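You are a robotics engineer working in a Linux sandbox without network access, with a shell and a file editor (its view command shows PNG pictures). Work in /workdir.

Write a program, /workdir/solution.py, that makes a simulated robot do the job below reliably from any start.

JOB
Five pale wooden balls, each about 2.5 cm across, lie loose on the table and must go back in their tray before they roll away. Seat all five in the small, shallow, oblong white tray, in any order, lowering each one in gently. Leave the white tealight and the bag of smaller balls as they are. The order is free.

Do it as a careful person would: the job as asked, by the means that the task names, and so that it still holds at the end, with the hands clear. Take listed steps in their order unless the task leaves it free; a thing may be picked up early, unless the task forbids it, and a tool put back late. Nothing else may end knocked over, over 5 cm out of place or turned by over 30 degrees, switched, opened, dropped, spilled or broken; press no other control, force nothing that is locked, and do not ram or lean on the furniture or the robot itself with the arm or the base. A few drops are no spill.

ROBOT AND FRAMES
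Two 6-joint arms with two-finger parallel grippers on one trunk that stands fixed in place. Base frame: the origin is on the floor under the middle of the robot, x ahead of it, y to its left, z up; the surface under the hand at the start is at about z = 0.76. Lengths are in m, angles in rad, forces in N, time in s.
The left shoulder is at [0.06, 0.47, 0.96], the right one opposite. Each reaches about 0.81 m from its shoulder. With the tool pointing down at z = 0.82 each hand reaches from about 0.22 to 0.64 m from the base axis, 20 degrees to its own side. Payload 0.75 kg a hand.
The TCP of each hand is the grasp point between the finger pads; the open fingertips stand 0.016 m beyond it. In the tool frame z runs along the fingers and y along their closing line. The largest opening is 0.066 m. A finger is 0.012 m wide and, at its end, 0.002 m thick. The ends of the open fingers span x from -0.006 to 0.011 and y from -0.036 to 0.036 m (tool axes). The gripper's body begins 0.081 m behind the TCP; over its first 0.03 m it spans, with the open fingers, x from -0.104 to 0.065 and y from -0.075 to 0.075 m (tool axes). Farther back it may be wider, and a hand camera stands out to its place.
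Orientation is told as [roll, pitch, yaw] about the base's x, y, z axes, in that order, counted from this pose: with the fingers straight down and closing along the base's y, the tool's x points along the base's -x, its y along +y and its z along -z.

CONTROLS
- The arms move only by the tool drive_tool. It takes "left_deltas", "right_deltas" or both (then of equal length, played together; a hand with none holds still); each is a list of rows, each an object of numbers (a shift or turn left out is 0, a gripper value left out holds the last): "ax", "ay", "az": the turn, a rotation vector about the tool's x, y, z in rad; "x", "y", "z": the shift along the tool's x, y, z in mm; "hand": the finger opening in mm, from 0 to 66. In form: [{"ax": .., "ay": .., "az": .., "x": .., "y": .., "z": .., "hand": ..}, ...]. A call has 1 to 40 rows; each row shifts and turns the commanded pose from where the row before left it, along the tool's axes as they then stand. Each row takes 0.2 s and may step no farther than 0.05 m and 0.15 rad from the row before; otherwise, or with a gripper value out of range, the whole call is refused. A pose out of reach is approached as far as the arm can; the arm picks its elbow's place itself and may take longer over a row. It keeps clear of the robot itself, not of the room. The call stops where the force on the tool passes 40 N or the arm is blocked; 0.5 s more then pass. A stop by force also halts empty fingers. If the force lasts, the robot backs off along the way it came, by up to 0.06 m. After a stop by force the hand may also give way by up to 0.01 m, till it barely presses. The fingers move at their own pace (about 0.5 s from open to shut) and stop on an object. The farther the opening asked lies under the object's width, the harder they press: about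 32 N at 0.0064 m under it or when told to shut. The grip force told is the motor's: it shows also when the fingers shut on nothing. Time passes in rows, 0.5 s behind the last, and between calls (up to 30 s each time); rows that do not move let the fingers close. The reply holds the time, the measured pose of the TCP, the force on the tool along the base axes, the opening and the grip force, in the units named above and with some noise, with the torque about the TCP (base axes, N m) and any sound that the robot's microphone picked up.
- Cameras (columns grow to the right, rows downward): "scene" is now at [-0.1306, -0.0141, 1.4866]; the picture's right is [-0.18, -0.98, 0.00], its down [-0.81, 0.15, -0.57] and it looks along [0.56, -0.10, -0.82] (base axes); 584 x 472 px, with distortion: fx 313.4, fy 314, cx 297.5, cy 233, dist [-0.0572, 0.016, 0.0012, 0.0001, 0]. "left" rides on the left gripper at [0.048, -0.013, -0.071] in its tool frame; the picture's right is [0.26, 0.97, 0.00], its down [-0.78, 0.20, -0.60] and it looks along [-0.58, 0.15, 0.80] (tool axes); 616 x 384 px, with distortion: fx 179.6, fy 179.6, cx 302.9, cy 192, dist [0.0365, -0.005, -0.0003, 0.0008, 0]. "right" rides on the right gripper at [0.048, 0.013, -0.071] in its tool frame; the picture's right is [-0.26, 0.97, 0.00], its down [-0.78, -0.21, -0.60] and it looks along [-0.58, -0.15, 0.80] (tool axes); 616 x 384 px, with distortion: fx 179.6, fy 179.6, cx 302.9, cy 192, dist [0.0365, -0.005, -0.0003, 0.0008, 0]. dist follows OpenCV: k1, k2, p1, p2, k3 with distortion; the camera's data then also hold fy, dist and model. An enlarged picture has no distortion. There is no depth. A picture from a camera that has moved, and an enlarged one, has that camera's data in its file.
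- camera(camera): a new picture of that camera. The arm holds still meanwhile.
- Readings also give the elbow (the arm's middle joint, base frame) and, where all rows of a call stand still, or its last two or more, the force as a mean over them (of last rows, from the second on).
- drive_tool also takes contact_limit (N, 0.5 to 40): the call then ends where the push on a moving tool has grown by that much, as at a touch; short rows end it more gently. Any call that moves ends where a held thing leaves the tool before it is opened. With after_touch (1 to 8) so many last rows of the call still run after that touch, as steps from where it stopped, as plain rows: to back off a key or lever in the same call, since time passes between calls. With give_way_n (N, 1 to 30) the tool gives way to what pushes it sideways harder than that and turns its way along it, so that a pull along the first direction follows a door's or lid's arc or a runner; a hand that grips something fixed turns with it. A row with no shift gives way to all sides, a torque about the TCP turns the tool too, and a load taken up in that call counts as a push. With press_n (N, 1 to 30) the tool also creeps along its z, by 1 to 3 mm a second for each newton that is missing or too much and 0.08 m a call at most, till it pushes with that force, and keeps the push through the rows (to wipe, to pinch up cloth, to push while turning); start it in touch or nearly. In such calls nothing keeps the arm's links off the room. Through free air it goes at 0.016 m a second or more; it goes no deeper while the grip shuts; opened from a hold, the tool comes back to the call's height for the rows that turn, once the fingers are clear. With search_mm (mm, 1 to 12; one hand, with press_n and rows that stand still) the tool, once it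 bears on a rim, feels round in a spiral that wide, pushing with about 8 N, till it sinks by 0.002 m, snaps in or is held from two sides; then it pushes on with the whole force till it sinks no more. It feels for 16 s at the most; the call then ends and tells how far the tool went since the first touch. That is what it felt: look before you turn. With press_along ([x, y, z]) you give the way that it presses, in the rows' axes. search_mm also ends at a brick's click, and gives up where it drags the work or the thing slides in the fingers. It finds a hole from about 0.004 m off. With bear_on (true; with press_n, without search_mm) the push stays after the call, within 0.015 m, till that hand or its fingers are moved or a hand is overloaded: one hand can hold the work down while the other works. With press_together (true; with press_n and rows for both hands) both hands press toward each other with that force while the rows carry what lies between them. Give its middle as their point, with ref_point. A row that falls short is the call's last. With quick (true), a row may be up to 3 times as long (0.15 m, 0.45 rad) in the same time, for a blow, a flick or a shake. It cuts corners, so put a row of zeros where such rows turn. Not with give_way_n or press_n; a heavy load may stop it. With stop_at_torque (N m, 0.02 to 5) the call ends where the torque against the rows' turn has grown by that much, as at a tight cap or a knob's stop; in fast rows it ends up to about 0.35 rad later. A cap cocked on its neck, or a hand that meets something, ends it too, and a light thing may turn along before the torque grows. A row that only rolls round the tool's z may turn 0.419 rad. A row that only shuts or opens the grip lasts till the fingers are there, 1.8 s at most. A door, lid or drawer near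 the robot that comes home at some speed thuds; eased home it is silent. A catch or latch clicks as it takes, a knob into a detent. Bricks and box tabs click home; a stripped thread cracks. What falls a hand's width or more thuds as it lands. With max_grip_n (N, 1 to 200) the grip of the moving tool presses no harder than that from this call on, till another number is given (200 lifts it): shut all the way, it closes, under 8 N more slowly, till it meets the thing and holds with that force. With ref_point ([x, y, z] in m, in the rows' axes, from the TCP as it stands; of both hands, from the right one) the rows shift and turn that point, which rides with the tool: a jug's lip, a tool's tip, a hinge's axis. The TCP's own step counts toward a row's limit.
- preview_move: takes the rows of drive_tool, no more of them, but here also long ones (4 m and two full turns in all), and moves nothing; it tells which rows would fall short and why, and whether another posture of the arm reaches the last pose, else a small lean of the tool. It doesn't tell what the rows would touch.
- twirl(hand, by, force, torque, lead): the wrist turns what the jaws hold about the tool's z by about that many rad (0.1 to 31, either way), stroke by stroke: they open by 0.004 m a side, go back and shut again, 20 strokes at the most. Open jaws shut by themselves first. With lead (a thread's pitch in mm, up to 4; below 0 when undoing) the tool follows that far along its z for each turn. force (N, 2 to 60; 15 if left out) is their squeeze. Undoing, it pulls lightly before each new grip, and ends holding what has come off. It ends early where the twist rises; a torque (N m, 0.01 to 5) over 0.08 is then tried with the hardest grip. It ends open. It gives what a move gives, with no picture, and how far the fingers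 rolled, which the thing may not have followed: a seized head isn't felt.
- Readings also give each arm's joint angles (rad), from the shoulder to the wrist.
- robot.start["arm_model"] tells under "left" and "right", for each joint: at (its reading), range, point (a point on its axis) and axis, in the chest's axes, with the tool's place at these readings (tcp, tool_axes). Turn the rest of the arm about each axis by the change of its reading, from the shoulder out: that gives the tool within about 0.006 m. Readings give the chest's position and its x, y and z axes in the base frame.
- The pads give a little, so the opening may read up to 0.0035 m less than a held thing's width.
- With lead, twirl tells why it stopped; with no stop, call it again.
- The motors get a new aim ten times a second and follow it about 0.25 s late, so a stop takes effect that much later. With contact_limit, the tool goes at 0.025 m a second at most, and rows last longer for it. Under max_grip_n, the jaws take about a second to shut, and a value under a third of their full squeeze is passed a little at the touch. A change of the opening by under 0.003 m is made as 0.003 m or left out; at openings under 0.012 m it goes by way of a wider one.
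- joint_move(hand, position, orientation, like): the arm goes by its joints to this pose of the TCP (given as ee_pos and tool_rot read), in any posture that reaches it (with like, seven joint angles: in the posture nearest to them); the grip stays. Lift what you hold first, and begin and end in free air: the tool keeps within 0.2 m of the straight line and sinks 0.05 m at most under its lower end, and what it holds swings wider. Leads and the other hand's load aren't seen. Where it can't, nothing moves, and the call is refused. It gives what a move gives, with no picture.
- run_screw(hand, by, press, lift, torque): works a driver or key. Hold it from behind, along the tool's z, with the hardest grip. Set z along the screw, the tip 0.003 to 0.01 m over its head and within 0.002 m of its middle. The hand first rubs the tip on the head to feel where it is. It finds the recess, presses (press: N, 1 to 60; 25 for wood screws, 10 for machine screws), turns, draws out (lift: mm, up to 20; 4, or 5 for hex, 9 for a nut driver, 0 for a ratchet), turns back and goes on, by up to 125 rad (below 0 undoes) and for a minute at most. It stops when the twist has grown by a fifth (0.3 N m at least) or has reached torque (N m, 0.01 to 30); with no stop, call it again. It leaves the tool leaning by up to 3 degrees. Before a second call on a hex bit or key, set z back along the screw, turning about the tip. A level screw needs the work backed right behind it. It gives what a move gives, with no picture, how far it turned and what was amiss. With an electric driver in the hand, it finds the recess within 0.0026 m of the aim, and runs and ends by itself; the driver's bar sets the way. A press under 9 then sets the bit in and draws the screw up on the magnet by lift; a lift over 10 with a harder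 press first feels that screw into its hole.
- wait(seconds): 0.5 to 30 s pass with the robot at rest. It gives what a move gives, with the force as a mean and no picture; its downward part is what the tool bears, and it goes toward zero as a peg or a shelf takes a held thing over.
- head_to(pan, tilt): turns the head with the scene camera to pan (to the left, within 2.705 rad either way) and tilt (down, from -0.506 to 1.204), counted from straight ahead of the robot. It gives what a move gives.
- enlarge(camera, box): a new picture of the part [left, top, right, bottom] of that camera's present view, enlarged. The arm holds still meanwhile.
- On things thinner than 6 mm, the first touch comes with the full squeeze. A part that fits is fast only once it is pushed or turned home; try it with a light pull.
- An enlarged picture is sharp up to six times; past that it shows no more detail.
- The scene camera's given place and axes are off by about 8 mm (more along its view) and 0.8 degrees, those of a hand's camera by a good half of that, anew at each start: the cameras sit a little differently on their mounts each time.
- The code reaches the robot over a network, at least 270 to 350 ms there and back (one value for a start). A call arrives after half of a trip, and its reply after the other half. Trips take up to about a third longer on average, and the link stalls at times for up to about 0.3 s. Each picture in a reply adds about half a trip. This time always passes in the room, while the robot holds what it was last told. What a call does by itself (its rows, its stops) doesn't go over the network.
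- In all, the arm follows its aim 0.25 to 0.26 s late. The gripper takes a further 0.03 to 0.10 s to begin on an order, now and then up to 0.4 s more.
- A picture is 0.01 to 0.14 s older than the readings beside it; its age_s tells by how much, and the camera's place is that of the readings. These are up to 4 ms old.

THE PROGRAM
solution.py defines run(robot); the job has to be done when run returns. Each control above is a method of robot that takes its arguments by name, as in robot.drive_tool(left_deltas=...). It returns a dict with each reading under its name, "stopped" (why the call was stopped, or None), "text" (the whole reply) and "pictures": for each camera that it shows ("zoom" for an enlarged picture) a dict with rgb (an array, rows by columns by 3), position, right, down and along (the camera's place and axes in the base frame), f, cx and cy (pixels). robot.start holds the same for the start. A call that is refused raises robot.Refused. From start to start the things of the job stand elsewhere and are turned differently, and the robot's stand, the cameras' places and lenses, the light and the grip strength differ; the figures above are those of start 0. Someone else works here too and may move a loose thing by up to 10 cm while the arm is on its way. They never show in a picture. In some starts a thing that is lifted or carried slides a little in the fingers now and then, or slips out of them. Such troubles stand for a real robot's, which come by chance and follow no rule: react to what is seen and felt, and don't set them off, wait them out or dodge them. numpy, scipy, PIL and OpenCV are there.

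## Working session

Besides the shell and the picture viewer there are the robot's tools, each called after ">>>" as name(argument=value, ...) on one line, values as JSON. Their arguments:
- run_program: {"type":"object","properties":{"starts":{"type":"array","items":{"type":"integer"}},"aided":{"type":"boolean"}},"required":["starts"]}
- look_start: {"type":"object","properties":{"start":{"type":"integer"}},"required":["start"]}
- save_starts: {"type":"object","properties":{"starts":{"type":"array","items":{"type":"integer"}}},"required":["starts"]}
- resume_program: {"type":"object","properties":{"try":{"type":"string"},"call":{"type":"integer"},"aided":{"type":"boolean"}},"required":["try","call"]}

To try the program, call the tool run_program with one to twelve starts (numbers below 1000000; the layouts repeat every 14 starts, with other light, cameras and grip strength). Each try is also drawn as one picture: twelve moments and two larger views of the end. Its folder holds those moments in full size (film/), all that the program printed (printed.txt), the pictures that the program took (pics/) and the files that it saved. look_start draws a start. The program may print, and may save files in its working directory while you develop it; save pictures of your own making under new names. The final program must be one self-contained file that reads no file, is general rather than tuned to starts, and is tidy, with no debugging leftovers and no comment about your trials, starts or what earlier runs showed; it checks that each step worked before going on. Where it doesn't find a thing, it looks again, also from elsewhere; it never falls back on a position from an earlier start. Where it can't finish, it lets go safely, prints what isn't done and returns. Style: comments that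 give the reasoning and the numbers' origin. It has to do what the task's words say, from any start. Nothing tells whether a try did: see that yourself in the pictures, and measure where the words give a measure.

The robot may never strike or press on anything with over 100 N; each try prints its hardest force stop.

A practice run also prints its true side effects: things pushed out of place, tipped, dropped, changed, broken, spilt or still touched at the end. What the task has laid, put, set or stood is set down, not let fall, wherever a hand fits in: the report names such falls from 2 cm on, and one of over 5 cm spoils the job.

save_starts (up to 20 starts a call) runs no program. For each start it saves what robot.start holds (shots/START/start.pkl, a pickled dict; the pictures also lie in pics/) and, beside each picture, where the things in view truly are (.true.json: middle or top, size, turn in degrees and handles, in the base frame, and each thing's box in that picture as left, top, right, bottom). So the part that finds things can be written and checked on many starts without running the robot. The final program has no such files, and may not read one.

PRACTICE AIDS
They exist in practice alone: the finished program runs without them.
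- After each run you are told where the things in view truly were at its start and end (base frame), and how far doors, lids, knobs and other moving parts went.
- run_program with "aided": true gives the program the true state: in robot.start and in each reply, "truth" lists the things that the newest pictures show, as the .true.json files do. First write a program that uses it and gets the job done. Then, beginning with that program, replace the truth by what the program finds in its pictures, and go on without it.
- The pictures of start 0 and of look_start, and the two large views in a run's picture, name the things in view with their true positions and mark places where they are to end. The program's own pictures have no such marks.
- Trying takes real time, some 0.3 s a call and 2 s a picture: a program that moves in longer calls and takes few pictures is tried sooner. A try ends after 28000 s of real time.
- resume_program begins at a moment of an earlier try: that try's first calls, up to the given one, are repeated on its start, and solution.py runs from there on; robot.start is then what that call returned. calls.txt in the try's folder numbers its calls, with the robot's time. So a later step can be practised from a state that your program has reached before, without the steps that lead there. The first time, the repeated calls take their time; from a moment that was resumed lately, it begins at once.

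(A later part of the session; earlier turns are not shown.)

>>> run_program(starts=[1001,2002,3003,4004,5005,6006,7010])

```text
start 1001: the program ran to its end; ended at 480 s after 283 calls; force stops 0; side effects: none; picture: runs/015_start1001/film.png
truly, at the start (base frame, m): large wooden ball middle [0.471, -0.053, 0.772], turned 105.0 degrees; ball tray middle [0.409, -0.139, 0.772], turned 14.0 degrees; large wooden ball middle [0.452, 0.164, 0.772], turned -38.0 degrees; large wooden ball middle [0.492, -0.307, 0.772], turned 54.0 degrees; large wooden ball middle [0.352, -0.405, 0.772], turned -42.0 degrees; large wooden ball middle [0.327, 0.037, 0.772], turned 47.0 degrees; tealight middle [0.349, -0.24, 0.768], turned -90.0 degrees; ribbed bowl middle [0.638, 0.102, 0.804], turned -90.0 degrees; flared bowl middle [0.64, -0.11, 0.807], turned -90.0 degrees; turntable plate middle [0.628, -0.442, 0.782], turned to 0.0 degrees (shut 0.0, open 360.0); bag of wooden balls middle [0.646, 0.122, 0.776], its own corners [[0.58, 0.08, 0.774], [0.643, 0.045, 0.77], [0.707, 0.153, 0.802], [0.643, 0.189, 0.805]], 86% lying open; black can trigger middle [0.721, 0.013, 0.96], turned to -0.0 degrees (shut 0.0, open 17.0); black spray paint can middle [0.726, -0.018, 0.874], turned -81.0 degrees; round wooden plaque middle [0.55, -0.65, 0.766], turned -70.0 degrees
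truly, at the end (base frame, m): large wooden ball middle [0.387, -0.149, 0.776], turned 94.0 degrees; ball tray middle [0.408, -0.138, 0.772], turned 15.0 degrees; large wooden ball middle [0.398, -0.121, 0.776], turned -15.0 degrees; large wooden ball middle [0.463, -0.126, 0.776], turned 62.0 degrees; large wooden ball middle [0.433, -0.133, 0.776], turned 5.0 degrees; large wooden ball middle [0.36, -0.15, 0.776], turned 16.0 degrees; tealight middle [0.349, -0.24, 0.768], turned -90.0 degrees; round wooden plaque middle [0.55, -0.65, 0.766], turned -70.0 degrees; turntable plate middle [0.628, -0.442, 0.782], turned to 0.0 degrees (shut 0.0, open 360.0); sanding block middle [0.545, -0.785, 0.775], turned -15.0 degrees
truly, parts that move: turntable plate turns from 0 (shut) to 360 (open) degrees: 0 at the start, 0 to 0 on the way, 0 at the end; black can trigger turns from 0 (shut) to 17 (open) degrees: -0 at the start, -0 to -0 on the way, -0 at the end; wire stand turns from 0 (shut) to 60 (open) degrees: -0 at the start, -0 to -0 on the way, -0 at the end; glue gun trigger turns from 0 (shut) to 18 (open) degrees: -0 at the start, -0 to -0 on the way, -0 at the end; loaded glue stick slides from 0 (shut) to 100 (open) mm: 30 at the start, 30 to 30 on the way, 30 at the end; outlet switch turns from -14 (shut) to 14 (open) degrees: 14 at the start, 14 to 14 on the way, 14 at the end
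Trying again: the fingers could not be centred on the ball.
All five balls lie in the tray.

start 2002: the program ran to its end; ended at 400 s after 246 calls; force stops 0; side effects: none; picture: runs/015_start2002/film.png
truly, at the start (base frame, m): large wooden ball middle [0.405, -0.022, 0.772], turned 171.0 degrees; ball tray middle [0.467, -0.144, 0.772], turned 102.0 degrees; large wooden ball middle [0.342, 0.213, 0.772], turned -72.0 degrees; large wooden ball middle [0.404, -0.352, 0.772], turned 118.0 degrees; large wooden ball middle [0.407, -0.421, 0.772], turned 95.0 degrees; large wooden ball middle [0.255, -0.09, 0.772], turned 32.0 degrees; tealight middle [0.285, -0.223, 0.768], turned -90.0 degrees; round wooden plaque middle [0.55, -0.55, 0.766], turned -70.0 degrees; turntable plate middle [0.628, -0.342, 0.782], turned to 0.0 degrees (shut 0.0, open 360.0); sanding block middle [0.545, -0.685, 0.775], turned -15.0 degrees; outlet switch middle [0.672, -0.611, 0.798], turned to 14.0 degrees (shut -14.0, open 14.0); flared bowl middle [0.64, -0.01, 0.807], turned -90.0 degrees
truly, at the end (base frame, m): large wooden ball middle [0.456, -0.087, 0.776], turned -155.0 degrees; ball tray middle [0.464, -0.135, 0.772], turned 100.0 degrees; large wooden ball middle [0.45, -0.176, 0.776], turned -136.0 degrees; large wooden ball middle [0.471, -0.157, 0.776], turned 153.0 degrees; large wooden ball middle [0.453, -0.117, 0.776], turned 141.0 degrees; large wooden ball middle [0.475, -0.188, 0.776], turned 54.0 degrees; round wooden plaque middle [0.55, -0.55, 0.766], turned -70.0 degrees; tealight middle [0.285, -0.223, 0.768], turned -90.0 degrees; sanding block middle [0.545, -0.685, 0.775], turned -15.0 degrees; turntable plate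 middle [0.628, -0.342, 0.782], turned to 0.0 degrees (shut 0.0, open 360.0); outlet switch middle [0.672, -0.611, 0.798], turned to 14.0 degrees (shut -14.0, open 14.0)
truly, parts that move: turntable plate turns from 0 (shut) to 360 (open) degrees: 0 at the start, 0 to 0 on the way, 0 at the end; outlet switch turns from -14 (shut) to 14 (open) degrees: 14 at the start, 14 to 14 on the way, 14 at the end; black can trigger turns from 0 (shut) to 17 (open) degrees: -0 at the start, -0 to -0 on the way, -0 at the end; wire stand turns from 0 (shut) to 60 (open) degrees: -0 at the start, -0 to -0 on the way, -0 at the end; glue gun trigger turns from 0 (shut) to 18 (open) degrees: -0 at the start, -0 to -0 on the way, -0 at the end; loaded glue stick slides from 0 (shut) to 100 (open) mm: 30 at the start, 30 to 30 on the way, 30 at the end
All five balls lie in the tray.

start 3003: the program ran to its end; ended at 391 s after 231 calls; force stops 0; side effects: none; picture: runs/015_start3003/film.png
truly, at the start (base frame, m): large wooden ball middle [0.471, -0.053, 0.772], turned 105.0 degrees; ball tray middle [0.409, -0.139, 0.772], turned 14.0 degrees; large wooden ball middle [0.452, 0.164, 0.772], turned -38.0 degrees; large wooden ball middle [0.492, -0.307, 0.772], turned 54.0 degrees; large wooden ball middle [0.352, -0.405, 0.772], turned -42.0 degrees; large wooden ball middle [0.327, 0.037, 0.772], turned 47.0 degrees; tealight middle [0.349, -0.24, 0.768], turned -90.0 degrees; turntable plate middle [0.628, -0.442, 0.782], turned to 0.0 degrees (shut 0.0, open 360.0); ribbed bowl middle [0.638, 0.102, 0.804], turned -90.0 degrees; flared bowl middle [0.64, -0.11, 0.807], turned -90.0 degrees; bag of wooden balls middle [0.646, 0.122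, 0.776], its own corners [[0.58, 0.08, 0.774], [0.643, 0.045, 0.77], [0.707, 0.153, 0.802], [0.643, 0.189, 0.805]], 86% lying open; black can trigger middle [0.721, 0.013, 0.96], turned to -0.0 degrees (shut 0.0, open 17.0); round wooden plaque middle [0.55, -0.65, 0.766], turned -70.0 degrees; black spray paint can middle [0.726, -0.018, 0.874], turned -81.0 degrees
truly, at the end (base frame, m): large wooden ball middle [0.386, -0.133, 0.776], turned 105.0 degrees; ball tray middle [0.408, -0.137, 0.772], turned 14.0 degrees; large wooden ball middle [0.409, -0.153, 0.776], turned -6.0 degrees; large wooden ball middle [0.465, -0.12, 0.776], turned 53.0 degrees; large wooden ball middle [0.442, -0.106, 0.776], turned -19.0 degrees; large wooden ball middle [0.361, -0.149, 0.776], turned 15.0 degrees; tealight middle [0.349, -0.24, 0.768], turned -90.0 degrees; round wooden plaque middle [0.55, -0.65, 0.766], turned -70.0 degrees; turntable plate middle [0.628, -0.442, 0.782], turned to 0.0 degrees (shut 0.0, open 360.0); sanding block middle [0.545, -0.785, 0.775], turned -15.0 degrees
truly, parts that move: turntable plate turns from 0 (shut) to 360 (open) degrees: 0 at the start, 0 to 0 on the way, 0 at the end; black can trigger turns from 0 (shut) to 17 (open) degrees: -0 at the start, -0 to -0 on the way, -0 at the end; wire stand turns from 0 (shut) to 60 (open) degrees: -0 at the start, -0 to -0 on the way, -0 at the end; glue gun trigger turns from 0 (shut) to 18 (open) degrees: -0 at the start, -0 to -0 on the way, -0 at the end; loaded glue stick slides from 0 (shut) to 100 (open) mm: 30 at the start, 30 to 30 on the way, 30 at the end; outlet switch turns from -14 (shut) to 14 (open) degrees: 14 at the start, 14 to 14 on the way, 14 at the end
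All five balls lie in the tray.

start 4004: the program ran to its end; ended at 417 s after 245 calls; force stops 0; side effects: none; picture: runs/015_start4004/film.png
truly, at the start (base frame, m): large wooden ball middle [0.405, -0.022, 0.772], turned 171.0 degrees; ball tray middle [0.467, -0.144, 0.772], turned 102.0 degrees; large wooden ball middle [0.342, 0.213, 0.772], turned -72.0 degrees; large wooden ball middle [0.404, -0.352, 0.772], turned 118.0 degrees; large wooden ball middle [0.407, -0.421, 0.772], turned 95.0 degrees; large wooden ball middle [0.255, -0.09, 0.772], turned 32.0 degrees; turntable plate middle [0.628, -0.342, 0.782], turned to 0.0 degrees (shut 0.0, open 360.0); tealight middle [0.285, -0.223, 0.768], turned -90.0 degrees; flared bowl middle [0.64, -0.01, 0.807], turned -90.0 degrees; round wooden plaque middle [0.55, -0.55, 0.766], turned -70.0 degrees; black can trigger middle [0.721, 0.113, 0.96], turned to -0.0 degrees (shut 0.0, open 17.0); ribbed bowl middle [0.638, 0.202, 0.804], turned -90.0 degrees; black spray paint can middle [0.726, 0.082, 0.874], turned -81.0 degrees; bag of wooden balls middle [0.646, 0.222, 0.776], its own corners [[0.58, 0.18, 0.774], [0.643, 0.145, 0.77], [0.707, 0.253, 0.802], [0.643, 0.289, 0.805]], 86% lying open; outlet switch middle [0.672, -0.611, 0.798], turned to 14.0 degrees (shut -14.0, open 14.0); sanding block middle [0.545, -0.685, 0.775], turned -15.0 degrees
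truly, at the end (base frame, m): large wooden ball middle [0.454, -0.089, 0.776], turned -156.0 degrees; ball tray middle [0.462, -0.14, 0.772], turned 100.0 degrees; large wooden ball middle [0.47, -0.158, 0.776], turned -88.0 degrees; large wooden ball middle [0.45, -0.177, 0.776], turned 108.0 degrees; large wooden ball middle [0.446, -0.126, 0.776], turned 97.0 degrees; large wooden ball middle [0.475, -0.19, 0.776], turned 54.0 degrees; round wooden plaque middle [0.55, -0.55, 0.766], turned -70.0 degrees; tealight middle [0.285, -0.223, 0.768], turned -90.0 degrees; sanding block middle [0.545, -0.685, 0.775], turned -15.0 degrees; turntable plate middle [0.628, -0.342, 0.782], turned to 0.0 degrees (shut 0.0, open 360.0); outlet switch middle [0.672, -0.611, 0.798], turned to 14.0 degrees (shut -14.0, open 14.0)
truly, parts that move: turntable plate turns from 0 (shut) to 360 (open) degrees: 0 at the start, 0 to 0 on the way, 0 at the end; black can trigger turns from 0 (shut) to 17 (open) degrees: -0 at the start, -0 to -0 on the way, -0 at the end; outlet switch turns from -14 (shut) to 14 (open) degrees: 14 at the start, 14 to 14 on the way, 14 at the end; wire stand turns from 0 (shut) to 60 (open) degrees: -0 at the start, -0 to -0 on the way, -0 at the end; glue gun trigger turns from 0 (shut) to 18 (open) degrees: -0 at the start, -0 to -0 on the way, -0 at the end; loaded glue stick slides from 0 (shut) to 100 (open) mm: 30 at the start, 30 to 30 on the way, 30 at the end
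All five balls lie in the tray.

start 5005: the program ran to its end; ended at 376 s after 233 calls; force stops 0; side effects: none; picture: runs/015_start5005/film.png
truly, at the start (base frame, m): large wooden ball middle [0.471, -0.053, 0.772], turned 105.0 degrees; ball tray middle [0.409, -0.139, 0.772], turned 14.0 degrees; large wooden ball middle [0.452, 0.164, 0.772], turned -38.0 degrees; large wooden ball middle [0.492, -0.307, 0.772], turned 54.0 degrees; large wooden ball middle [0.352, -0.405, 0.772], turned -42.0 degrees; large wooden ball middle [0.327, 0.037, 0.772], turned 47.0 degrees; tealight middle [0.349, -0.24, 0.768], turned -90.0 degrees; ribbed bowl middle [0.638, 0.102, 0.804], turned -90.0 degrees; flared bowl middle [0.64, -0.11, 0.807], turned -90.0 degrees; black can trigger middle [0.721, 0.013, 0.96], turned to -0.0 degrees (shut 0.0, open 17.0); bag of wooden balls middle [0.646, 0.122, 0.776], its own corners [[0.58, 0.08, 0.774], [0.643, 0.045, 0.77], [0.707, 0.153, 0.802], [0.643, 0.189, 0.805]], 86% lying open; black spray paint can middle [0.726, -0.018, 0.874], turned -81.0 degrees
truly, at the end (base frame, m): large wooden ball middle [0.458, -0.15, 0.776], turned 66.0 degrees; ball tray middle [0.41, -0.14, 0.772], turned 15.0 degrees; large wooden ball middle [0.405, -0.125, 0.776], turned -8.0 degrees; large wooden ball middle [0.361, -0.151, 0.776], turned 63.0 degrees; large wooden ball middle [0.39, -0.148, 0.776], turned -13.0 degrees; large wooden ball middle [0.464, -0.126, 0.776], turned 13.0 degrees; tealight middle [0.349, -0.24, 0.768], turned -90.0 degrees; round wooden plaque middle [0.55, -0.65, 0.766], turned -70.0 degrees; turntable plate middle [0.628, -0.442, 0.782], turned to 0.0 degrees (shut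 0.0, open 360.0); sanding block middle [0.545, -0.785, 0.775], turned -15.0 degrees
truly, parts that move: black can trigger turns from 0 (shut) to 17 (open) degrees: -0 at the start, -0 to -0 on the way, -0 at the end; turntable plate turns from 0 (shut) to 360 (open) degrees: 0 at the start, 0 to 0 on the way, 0 at the end; wire stand turns from 0 (shut) to 60 (open) degrees: -0 at the start, -0 to -0 on the way, -0 at the end; loaded glue stick slides from 0 (shut) to 100 (open) mm: 30 at the start, 30 to 30 on the way, 30 at the end; outlet switch turns from -14 (shut) to 14 (open) degrees: 14 at the start, 14 to 14 on the way, 14 at the end
All five balls lie in the tray.

start 6006: the program ran to its end; ended at 386 s after 232 calls; force stops 0; side effects: none; picture: runs/015_start6006/film.png
truly, at the start (base frame, m): large wooden ball middle [0.405, -0.022, 0.772], turned 171.0 degrees; ball tray middle [0.467, -0.144, 0.772], turned 102.0 degrees; large wooden ball middle [0.342, 0.213, 0.772], turned -72.0 degrees; large wooden ball middle [0.404, -0.352, 0.772], turned 118.0 degrees; large wooden ball middle [0.407, -0.421, 0.772], turned 95.0 degrees; large wooden ball middle [0.255, -0.09, 0.772], turned 32.0 degrees; tealight middle [0.285, -0.223, 0.768], turned -90.0 degrees; turntable plate middle [0.628, -0.342, 0.782], turned to 0.0 degrees (shut 0.0, open 360.0); flared bowl middle [0.64, -0.01, 0.807], turned -90.0 degrees; round wooden plaque middle [0.55, -0.55, 0.766], turned -70.0 degrees; black can trigger middle [0.721, 0.113, 0.96], turned to -0.0 degrees (shut 0.0, open 17.0)
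truly, at the end (base frame, m): large wooden ball middle [0.459, -0.079, 0.776], turned 173.0 degrees; ball tray middle [0.462, -0.139, 0.772], turned 101.0 degrees; large wooden ball middle [0.474, -0.111, 0.776], turned -122.0 degrees; large wooden ball middle [0.442, -0.114, 0.776], turned 125.0 degrees; large wooden ball middle [0.472, -0.163, 0.776], turned 156.0 degrees; large wooden ball middle [0.472, -0.191, 0.776], turned 53.0 degrees; round wooden plaque middle [0.55, -0.55, 0.766], turned -70.0 degrees; tealight middle [0.285, -0.223, 0.768], turned -90.0 degrees; sanding block middle [0.545, -0.685, 0.775], turned -15.0 degrees; turntable plate middle [0.628, -0.342, 0.782], turned to 0.0 degrees (shut 0.0, open 360.0); outlet switch middle [0.672, -0.611, 0.798], turned to 14.0 degrees (shut -14.0, open 14.0)
truly, parts that move: turntable plate turns from 0 (shut) to 360 (open) degrees: 0 at the start, 0 to 0 on the way, 0 at the end; black can trigger turns from 0 (shut) to 17 (open) degrees: -0 at the start, -0 to -0 on the way, -0 at the end; outlet switch turns from -14 (shut) to 14 (open) degrees: 14 at the start, 14 to 14 on the way, 14 at the end; wire stand turns from 0 (shut) to 60 (open) degrees: -0 at the start, -0 to -0 on the way, -0 at the end; glue gun trigger turns from 0 (shut) to 18 (open) degrees: -0 at the start, -0 to -0 on the way, -0 at the end; loaded glue stick slides from 0 (shut) to 100 (open) mm: 30 at the start, 30 to 30 on the way, 30 at the end
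All five balls lie in the tray.

start 7010: the program ran to its end; ended at 1148 s after 716 calls; force stops 0; side effects: none; picture: runs/015_start7010/film.png
truly, at the start (base frame, m): large wooden ball middle [0.362, 0.252, 0.772], turned 140.0 degrees; ball tray middle [0.399, 0.138, 0.772], turned -53.0 degrees; large wooden ball middle [0.423, 0.297, 0.772], turned -159.0 degrees; large wooden ball middle [0.488, -0.114, 0.772], turned -177.0 degrees; large wooden ball middle [0.366, -0.173, 0.772], turned 112.0 degrees; large wooden ball middle [0.295, -0.013, 0.772], turned 144.0 degrees; tealight middle [0.285, -0.098, 0.768], turned -90.0 degrees; flared bowl middle [0.64, -0.11, 0.807], turned -90.0 degrees; ribbed bowl middle [0.638, 0.102, 0.804], turned -90.0 degrees; bag of wooden balls middle [0.646, 0.122, 0.776], its own corners [[0.58, 0.08, 0.774], [0.643, 0.045, 0.77], [0.707, 0.153, 0.802], [0.643, 0.189, 0.805]], 86% lying open; black can trigger middle [0.721, 0.013, 0.96], turned to -0.0 degrees (shut 0.0, open 17.0); black spray paint can middle [0.726, -0.018, 0.874], turned -81.0 degrees
truly, at the end (base frame, m): large wooden ball middle [0.371, 0.184, 0.776], turned 134.0 degrees; ball tray middle [0.404, 0.143, 0.772], turned -54.0 degrees; large wooden ball middle [0.429, 0.102, 0.776], turned -178.0 degrees; large wooden ball middle [0.391, 0.159, 0.776], turned -150.0 degrees; large wooden ball middle [0.36, -0.007, 0.772], turned 107.0 degrees; large wooden ball middle [0.419, 0.131, 0.776], turned 152.0 degrees; round wooden plaque middle [0.55, -0.65, 0.766], turned -70.0 degrees; turntable plate middle [0.628, -0.442, 0.782], turned to 0.0 degrees (shut 0.0, open 360.0); sanding block middle [0.545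, -0.785, 0.775], turned -15.0 degrees
truly, parts that move: black can trigger turns from 0 (shut) to 17 (open) degrees: -0 at the start, -0 to -0 on the way, -0 at the end; turntable plate turns from 0 (shut) to 360 (open) degrees: 0 at the start, 0 to 0 on the way, 0 at the end; wire stand turns from 0 (shut) to 60 (open) degrees: -0 at the start, -0 to -0 on the way, -0 at the end; glue gun trigger turns from 0 (shut) to 18 (open) degrees: -0 at the start, -0 to -0 on the way, -0 at the end
Trying again: the fingers could not be centred on the ball.
Trying again: the fingers could not be centred on the ball.
Not done: of the five balls, 4 are seen in the tray and 1 outside it.
```

```bash
cd /workdir; ls; ls runs | tail -12; wc -l dev/main.py; diff dev/main.py solution.py && echo same; sed -n 1,400p dev/main.py
```

```text
__pycache__
dev
pics
runs
shots
solution.py
start0
tmp.png
tmp1.png
013_start69
014_start68
014_start70
014_start71
014_start72
015_start1001
015_start2002
015_start3003
015_start4004
015_start5005
015_start6006
015_start7010
1111 dev/main.py
same
"""Put five loose wooden balls into their tray.

The head camera surveys the table and says what lies where. Its mount and the arms'
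readings are each off by far more than a pointed finger forgives on a ball, so every grasp
and every setting down is steered by the hand's own camera, calibrated on the fingertips.
One ball is moved at a time, and the table is surveyed anew after each, so whatever has
rolled, slipped or been moved meanwhile is simply found again. A ball that no hand can take
all the way is set down where the other hand reaches it.

Lengths are in m and angles in rad, in the base frame unless a comment says otherwise.
"""
from dataclasses import dataclass, field

import cv2
import numpy as np
from scipy import ndimage
from scipy.optimize import least_squares, minimize
from scipy.spatial.transform import Rotation

# The things, from the task's words and from measuring them.
BALL_COUNT = 5
TABLE_Z = 0.76
BALL_R = 0.0125
BALL_Z = TABLE_Z + BALL_R
TEALIGHT_R = 0.019
TEALIGHT_TOP = TABLE_Z + 0.015
TRAY_HALF = np.array([0.075, 0.0375])  # outside of the rim: along, across
TRAY_CORNER = 0.009
TRAY_WALL = 0.002
TRAY_FLOOR = 0.0035
RIM_Z = TABLE_Z + 0.024

# The hand, in tool axes. A finger is a wedge: its end is 10 mm wide and 2 mm thick, and
# it grows by 0.2 mm on either edge and by 0.42 mm outward for each mm behind the end.
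TIP_Z = 0.016
PAD_X = 0.0025  # the middle of the x range given for the finger ends
TIP_HALF_WIDTH = 0.005
TIP_THICKNESS = 0.002
FINGER_FLARE = 0.2
FINGER_SLOPE = 0.42
PICK_OPENING = 0.044  # nearly 10 mm of play on either side of a ball
RELEASE_OPENING = 0.032  # frees the ball, yet fits between the tray's walls
GRIP_N = 20

# The arm, from arm_model: two links of about 0.3 m, then 0.2 m from the wrist to the TCP.
LINK = 0.303
WRIST_TO_TCP = 0.2
# Near full stretch the joints' friction reads as force: 28 N with the wrist 0.555 m from
# the shoulder, and the 40 N that stop a move at 0.59 m.
WRIST_EASY, WRIST_REACH = 0.555, 0.58
# Friction makes each joint trail its command by this angle. A shoulder that lifts the arm
# trails by more, in proportion to how far out the hand is.
JOINT_LAG = np.array([0.003, 0.017, 0, 0.008, 0.002, 0.0045, 0.003])
LIFTING_LAG_PER_M = 0.047
DOWNWARD = np.diag([-1.0, 1.0, -1.0])  # tool axes at roll = pitch = yaw = 0
UP = np.array([0.0, 0.0, 1.0])

# A carried ball passes this far over the table: clear of the 25 mm of other balls and the
# rim, yet so low that it has little way to fall if it slips.
CARRY_GAP = 0.039
# Speeds in m a row (0.2 s).
TRAVEL_STEP = 0.04
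CARRY_STEP = 0.012
SINK_STEP = 0.008
GENTLE_STEP = 0.003

# Pictures of a survey as (x, y, half width): the table's front within the arms' reach, and
# a closer and wider look for when something is missing.
FRONT_TILES = [(0.41, y, 0.27) for y in (0.4, 0.14, -0.14, -0.4)]
FINE_TILES = [(x, y, 0.2) for y in (0.5, 0.3, 0.1, -0.1, -0.3, -0.5) for x in (0.33, 0.48)]


class Miss(Exception):
    """A step did not work. The hand withdraws, and the table is surveyed anew."""


def unit(v):
    return v / np.linalg.norm(v, axis=-1, keepdims=True)


def flat_distance(a, b):
    return np.linalg.norm((np.asarray(a) - b)[..., :2], axis=-1)


def turn_about(vector):
    return Rotation.from_rotvec(vector).as_matrix()


def turn_vector(matrix):
    return Rotation.from_matrix(matrix).as_rotvec()


def grid_of(xs, ys, z):
    return np.stack(np.meshgrid(xs, ys, [z], indexing="ij"), axis=-1)[:, :, 0]


@dataclass
class Tray:
    centre: np.ndarray  # of the rim
    yaw: float  # of the long side

    def to_local(self, points):
        return (points - self.centre) @ turn_about(self.yaw * UP)

    def to_base(self, points):
        return points @ turn_about(self.yaw * UP).T + self.centre

    def outside_by(self, points):
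        """Level distance of points from the rim's outer edge, negative within it."""
        over = np.abs(self.to_local(points)[..., :2]) - (TRAY_HALF - TRAY_CORNER)
        return np.linalg.norm(np.maximum(over, 0), axis=-1) + np.minimum(over.max(axis=-1), 0) - TRAY_CORNER


@dataclass
class Table:
    """What a survey found."""
    tray: Tray = None
    loose: list = field(default_factory=list)
    seated: list = field(default_factory=list)
    tealight: np.ndarray = None

    def shifted(self, by):
        return Table(self.tray and Tray(self.tray.centre + by, self.tray.yaw),
                     [ball + by for ball in self.loose], [ball + by for ball in self.seated],
                     None if self.tealight is None else self.tealight + by)

    def obstacles(self, but=None):
        """The round things as spheres (centre, radius), without the ball that lies at `but`."""
        spheres = [(ball, BALL_R) for ball in self.loose + self.seated
                   if but is None or flat_distance(ball, but) > BALL_R]
        if self.tealight is not None:
            spheres.append((self.tealight - 0.006 * UP, TEALIGHT_R + 0.001))
        return spheres


# ---------------------------------------------------------------- seeing

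class View:
    """A picture with its camera, optionally placed otherwise than the robot reports it."""

    def __init__(self, picture, position=None, axes=None):
        self.position = np.asarray(picture["position"], float) if position is None else position
        self.axes = camera_axes(picture) if axes is None else axes
        self.f = np.array([picture["f"], picture.get("fy", picture["f"])])
        self.centre = np.array([picture["cx"], picture["cy"]])
        self.dist = np.asarray(picture.get("dist", np.zeros(5)), float)
        # Logarithms make differences independent of exposure and colour cast; the 8 grey
        # levels added keep the grain in dark parts from blowing up.
        rgb = cv2.GaussianBlur(np.asarray(picture["rgb"], np.float32), (0, 0), 0.8) + 8
        self.light = np.log(rgb.mean(axis=2))
        # Pale wood is about 0.2 warmer than the white things round it, in sun and shade.
        self.warmth = np.log(rgb[..., 0] / rgb[..., 2])
        # Where even blue is clipped, a ball can't be told from the table.
        self.glare = (rgb[..., 2] > 255).astype(np.float32)

    def project(self, points):
        local = (points - self.position) @ self.axes
        # The clip keeps the distortion polynomial from folding far points into the picture.
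        x, y = np.moveaxis(np.clip(local[..., :2] / np.maximum(local[..., 2:], 1e-6), -2, 2), -1, 0)
        k1, k2, p1, p2, k3 = self.dist
        r2 = x * x + y * y
        k = 1 + r2 * (k1 + r2 * (k2 + r2 * k3))
        return np.stack([x * k + 2 * p1 * x * y + p2 * (r2 + 2 * x * x),
                         y * k + 2 * p2 * x * y + p1 * (r2 + 2 * y * y)], axis=-1) * self.f + self.centre

    def sample(self, image, points):
        pixels = self.project(points)
        return ndimage.map_coordinates(image, [pixels[..., 1], pixels[..., 0]], order=1, cval=np.nan)

    def at_height(self, point, z):
        """Where the line of sight through a point meets the level z."""
        sight = point - self.position
        return self.position + sight * (z - self.position[2]) / sight[2]

    def box_round(self, point, half_width):
        """The box to enlarge that shows this far to the left and right of a point."""
        rows, cols = self.light.shape
        half = self.f[0] * half_width / np.linalg.norm(point - self.position)
        half = np.clip(half, cols / 12, cols / 2) * np.array([1, rows / cols])  # six times at most
        middle = np.clip(self.project(point), half, [cols, rows] - half)
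        return [int(v) for v in (*(middle - half), *(middle + half))]

    def rings(self, centres, scales, count):
        """Circles of so many ball radii that face the camera, as [centre, spoke, scale, xyz]."""
        sight = unit(centres - self.position)
        across = unit(np.cross(sight, self.axes[:, 1]))
        angle = np.arange(count)[:, None] * 2 * np.pi / count
        spokes = np.cos(angle) * across[..., None, :] + np.sin(angle) * np.cross(sight, across)[..., None, :]
        return centres[..., None, None, :] + spokes[..., None, :] * BALL_R * np.asarray(scales)[:, None]

    def hide(self, points):
        """What a convex body with these corners covers counts as unseen (NaN)."""
        outline = cv2.convexHull(self.project(points).astype(np.int32))
        mask = cv2.fillConvexPoly(np.zeros(self.light.shape, np.uint8), outline, 1) > 0
        self.light[mask] = self.warmth[mask] = np.nan


def camera_axes(picture):
    return np.array([picture[name] for name in ("right", "down", "along")], float).T


@dataclass
class Sighting:
    centre: np.ndarray  # the distance follows from the ball's known size
    arc: float  # share of the outline that was found
    seen: float  # share of the outline that was neither hidden nor in glare

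    def whole(self):
        """Whether it is surely a ball: the outlines of tape and wooden things are at most 0.6 round."""
        return self.arc > max(0.42, 0.75 * self.seen)


def fit_ball(view, guess):
    """Fit a sphere's outline to where the warmth falls off round a guess. None if there is none."""
    rng = np.random.default_rng(0)
    centre, count = guess, 72
    for span in (0.6, 0.25):  # in radii: first widely round the guess, then closely round the fit
        angle = BALL_R / np.linalg.norm(centre - view.position)
        pixel = 1 / (angle * view.f[0])  # in radii
        points = view.rings(centre, np.arange(1 - span - 2 * pixel, 1 + span + 2 * pixel, pixel / 3), count)
        profile = view.sample(view.warmth, points)
        gap = max(3, int(0.09 / pixel))  # a pixel or 3 % of the radius, whichever is more
        fall = ndimage.uniform_filter1d(np.nan_to_num(profile[:, :-2 * gap] - profile[:, 2 * gap:]), gap | 1)
        spokes = np.flatnonzero(fall.max(axis=1) > 0.012)  # above the grain
        if len(spokes) < 12:
            return None
        rays = unit(points[spokes, fall[spokes].argmax(axis=1) + gap] - view.position)
        weight = np.minimum(fall[spokes].max(axis=1), 0.06)
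        tolerance = max(0.03, 0.6 * pixel) * angle
        # A sphere's outline is a cone of rays, and any three rays fix a cone. Take the one
        # of about the right size that most rays agree with, and fit it to those.
        a, b, c = rays[np.argsort(rng.random((150, len(rays))))[:, :3].T]
        axes = unit(np.cross(b - a, c - a))
        cosines = np.abs(axes @ rays.T)
        openings = np.arccos(np.minimum(np.abs(np.sum(axes * a, axis=1)), 1))
        agree = np.abs(np.arccos(np.minimum(cosines, 1)) - openings[:, None]) < tolerance
        agree &= (np.abs(openings / angle - 1) < 0.35)[:, None]
        keep = agree[(agree @ weight).argmax()]
        for _ in range(3):
            if keep.sum() < 12:
                return None
            cone = np.linalg.lstsq(rays[keep] * weight[keep, None], weight[keep], rcond=None)[0]
            opening = np.arccos(min(1 / np.linalg.norm(cone), 1))
            if not 0.5 < opening / angle < 2:
                return None
            keep = np.abs(np.arccos(np.minimum(rays @ unit(cone), 1)) - opening) < tolerance
        centre = view.position + unit(cone) * BALL_R / np.sin(opening)
    rim = view.rings(centre, [0.88, 1.12], count)
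    seen = np.isfinite(view.sample(view.warmth, rim)).all(axis=1) & ~(view.sample(view.glare, rim[:, 0]) > 0.5)
    seen[spokes[keep]] = True
    # Wood's outline is a strong step; the faintly warm wax of a tealight gives a third of it.
    if not keep.any() or np.percentile(weight[keep], 75) < 0.045:
        return None
    return Sighting(centre, keep.sum() / count, seen.mean())


def find_balls(view, middle, reach, slack):
    """Sightings of whole or half hidden balls within reach of a point, the clearest first.

    slack is how far the size may differ from that of a ball on the table at that place.
    """
    steps = np.arange(-reach, reach, 0.003)
    grid = grid_of(middle[0] + steps, middle[1] + steps, middle[2])
    # Candidates are warmer inside a ball's outline than outside it. In glare only a thin
    # crescent keeps its colour, hence the warmest of three inner rings.
    score = np.zeros(grid.shape[:2])
    for index, line in enumerate(grid):
        warmth = view.sample(view.warmth, view.rings(line, [0.6, 0.78, 0.95, 1.35], 16))
        excess = np.nan_to_num(np.fmax.reduce(warmth[..., :3], axis=-1) - warmth[..., 3])
        score[index] = np.tanh(excess / 0.05).mean(axis=-1)
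    score = ndimage.gaussian_filter(score, 0.7)
    peaks = (score == ndimage.maximum_filter(score, 3)) & (score > 0.15)
    found, background = [], np.nanmedian(view.warmth)
    for guess in grid[peaks][np.argsort(-score[peaks])[:40]]:
        ball = fit_ball(view, guess)
        if ball is None or ball.centre[2] >= view.position[2]:
            continue
        size = (view.position[2] - middle[2]) / (view.position[2] - ball.centre[2])
        # Where a wall or a neighbour hides much of the outline, the warmth decides: 0.18 or
        # more on a ball, up to 0.11 in the tray's shaded corners.
        inside = view.sample(view.warmth, view.rings(ball.centre, [0.2, 0.4, 0.6, 0.8], 24))
        wooden = np.mean(inside > background + 0.14) > 0.1
        if abs(size - 1) < slack and (ball.whole() or wooden and ball.arc > 0.3):
            found.append(ball)
    balls = []
    for ball in sorted(found, key=lambda b: (b.whole(), b.arc), reverse=True):
        place = view.at_height(ball.centre, middle[2])
        if all(flat_distance(place, view.at_height(b.centre, middle[2])) > 1.5 * BALL_R for b in balls):
            balls.append(ball)
    return balls


def find_tealight(view, middle, reach):
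    """The best white disc of a tealight's size, as (score of 1 at most, centre of its top)."""
    step = 0.001
    steps = np.arange(-reach, reach, step)
    grid = grid_of(middle[0] + steps, middle[1] + steps, TEALIGHT_TOP)
    light = view.sample(view.light, grid)
    score = np.zeros(light.shape)
    angles = np.arange(24) * 2 * np.pi / 24
    for spoke in np.stack([np.cos(angles), np.sin(angles)], axis=1):
        inner, outer = (np.roll(light, -np.round(spoke * (TEALIGHT_R + d) / step).astype(int), (0, 1))
                        for d in (-0.003, 0.002))
        score += np.nan_to_num(np.tanh((inner - outer) / 0.06)) / len(angles)
    best = np.unravel_index(score.argmax(), score.shape)
    return score[best], grid[best]


def rim_stretches(spacing):
    """The rim in the tray's frame as eight (normal, points): end, corner, long side, corner and so on."""
    straight = np.append(TRAY_HALF - TRAY_CORNER, 0)
    for index in range(8):
        normal, tangent, _ = turn_about(index * np.pi / 4 * UP).T
        middle = np.sign(normal.round(3)) * straight + normal * (TRAY_CORNER - TRAY_WALL / 2)
        half = 0.0025 if index % 2 else np.abs(tangent) @ straight
        yield normal, middle + np.outer(np.linspace(-half, half, round(2 * half / spacing) + 1), tangent)


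def rim_evidence(inner, top, outer):
    """How much the light within a wall, on its top and beyond it speaks for a rim: 0.75 at most.

    The tray is as white as the table, but the top of its rim is lit, while the wall shades
    both its sides. (Of a wall seen from outside, that shade lies at the foot.) A step of 12 %
    is clear. Both steps count, so the edge of a mere shadow gets a third as much as a rim,
    and bare table counts against one.
    """
    return (np.tanh((top - inner) / 0.12) + np.tanh((top - outer) / 0.12)) / 2 - 0.25


def search_tray(view, middle, reach, yaws):
    """The pose within reach of a point that fits the rim best, as (mean evidence, Tray)."""
    step = max(0.001, reach / 120)
    pad = int(np.linalg.norm(TRAY_HALF) / step) + 1
    steps = np.arange(-reach - pad * step, reach + pad * step, step)
    grid = grid_of(middle[0] + steps, middle[1] + steps, middle[2])
    top, foot = (view.sample(view.light, grid + down * UP).astype(np.float32) for down in (0, TABLE_Z - RIM_Z))
    stretches = list(rim_stretches(0.008))
    size = len(grid) - 2 * pad

    def beyond(image, normal):
        di, dj = normal[:2] * TRAY_WALL / step
        return cv2.warpAffine(image, np.array([[1, 0, -dj], [0, 1, -di]]), image.shape)

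    best = (-1, None)
    for yaw in yaws:
        turn = turn_about(yaw * UP)
        score = np.zeros((size, size), np.float32)
        for normal, points in stretches:
            normal = turn @ normal
            outer = np.where(grid @ normal < view.position @ normal, beyond(foot, normal), beyond(top, normal))
            found = np.nan_to_num(rim_evidence(beyond(top, -normal), top, outer))
            offsets = np.round(points @ turn.T / step).astype(int)[:, :2] + pad
            # The maximum gives each stretch a cell of play, toward lower x and y.
            score += ndimage.maximum_filter(sum(found[i:i + size, j:j + size] for i, j in offsets), 2)
        score /= sum(len(points) for _, points in stretches)
        i, j = np.unravel_index(score.argmax(), score.shape)
        if score[i, j] > best[0]:
            best = (score[i, j], Tray(grid[i + pad, j + pad] - [step / 2, step / 2, 0], yaw))
    return best


def refine_tray(view, tray):
    """Fit the rim closely. Returns the Tray and, for each stretch, the evidence at its seen points."""
    normals, points = zip(*rim_stretches(0.004))
    stretch = np.repeat(range(8), [len(part) for part in points])
    normals, points = np.array(normals)[stretch], np.vstack(points)

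    def posed(change):
        # How far x, y, z and yaw are expected to be off; this holds what the view leaves open.
        shift = change * [0.004, 0.004, 0.002, 0.03]
        return Tray(tray.centre + shift[:3], tray.yaw + shift[3])

    def evidence(change):
        trial = posed(change)
        rim, outward = trial.to_base(points), TRAY_WALL * normals @ turn_about(trial.yaw * UP).T
        from_outside = np.sum(outward * (view.position - rim), axis=1, keepdims=True) > 0
        outer = rim + outward + from_outside * (TABLE_Z - RIM_Z) * UP
        return rim_evidence(*view.sample(view.light, np.stack([rim - outward, rim, outer])))

    def misfit(change):
        return change @ change - np.nansum(evidence(change))

    # The best fit is only as wide as the wall is thick, so begin at the best place within 1 mm.
    change = min((np.array([x, y, 0, 0]) / 4 for x in (-1, 0, 1) for y in (-1, 0, 1)), key=misfit)
    options = dict(initial_simplex=change + np.vstack([np.zeros(4), 0.3 * np.eye(4)]), xatol=0.02, fatol=0.05)
    change = minimize(misfit, change, method="Nelder-Mead", options=options).x
    found = evidence(change)
    return posed(change), [found[(stretch == index) & np.isfinite(found)] for index in range(8)]


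def fit_tray(view, guess, reach, scales=(1,)):
    """The tray within reach of a guess, and whether an end and whether a long side are clearly seen.

    scales are the distances to try, as shares of the guess's distance from the camera.
    """
    yaws = guess.yaw + np.radians(range(-10, 11, 2)) * (1 if reach > 0.01 else 0.4)
    found = [search_tray(view, view.position + scale * (guess.centre - view.position), reach, yaws) for scale in scales]
    tray, evidence = refine_tray(view, max(found, key=lambda one: one[0])[1])
    clear = np.array([len(side) >= 5 and side.mean() > 0.25 for side in evidence[::2]])
    return tray, clear.reshape(2, 2).any(axis=0)
```

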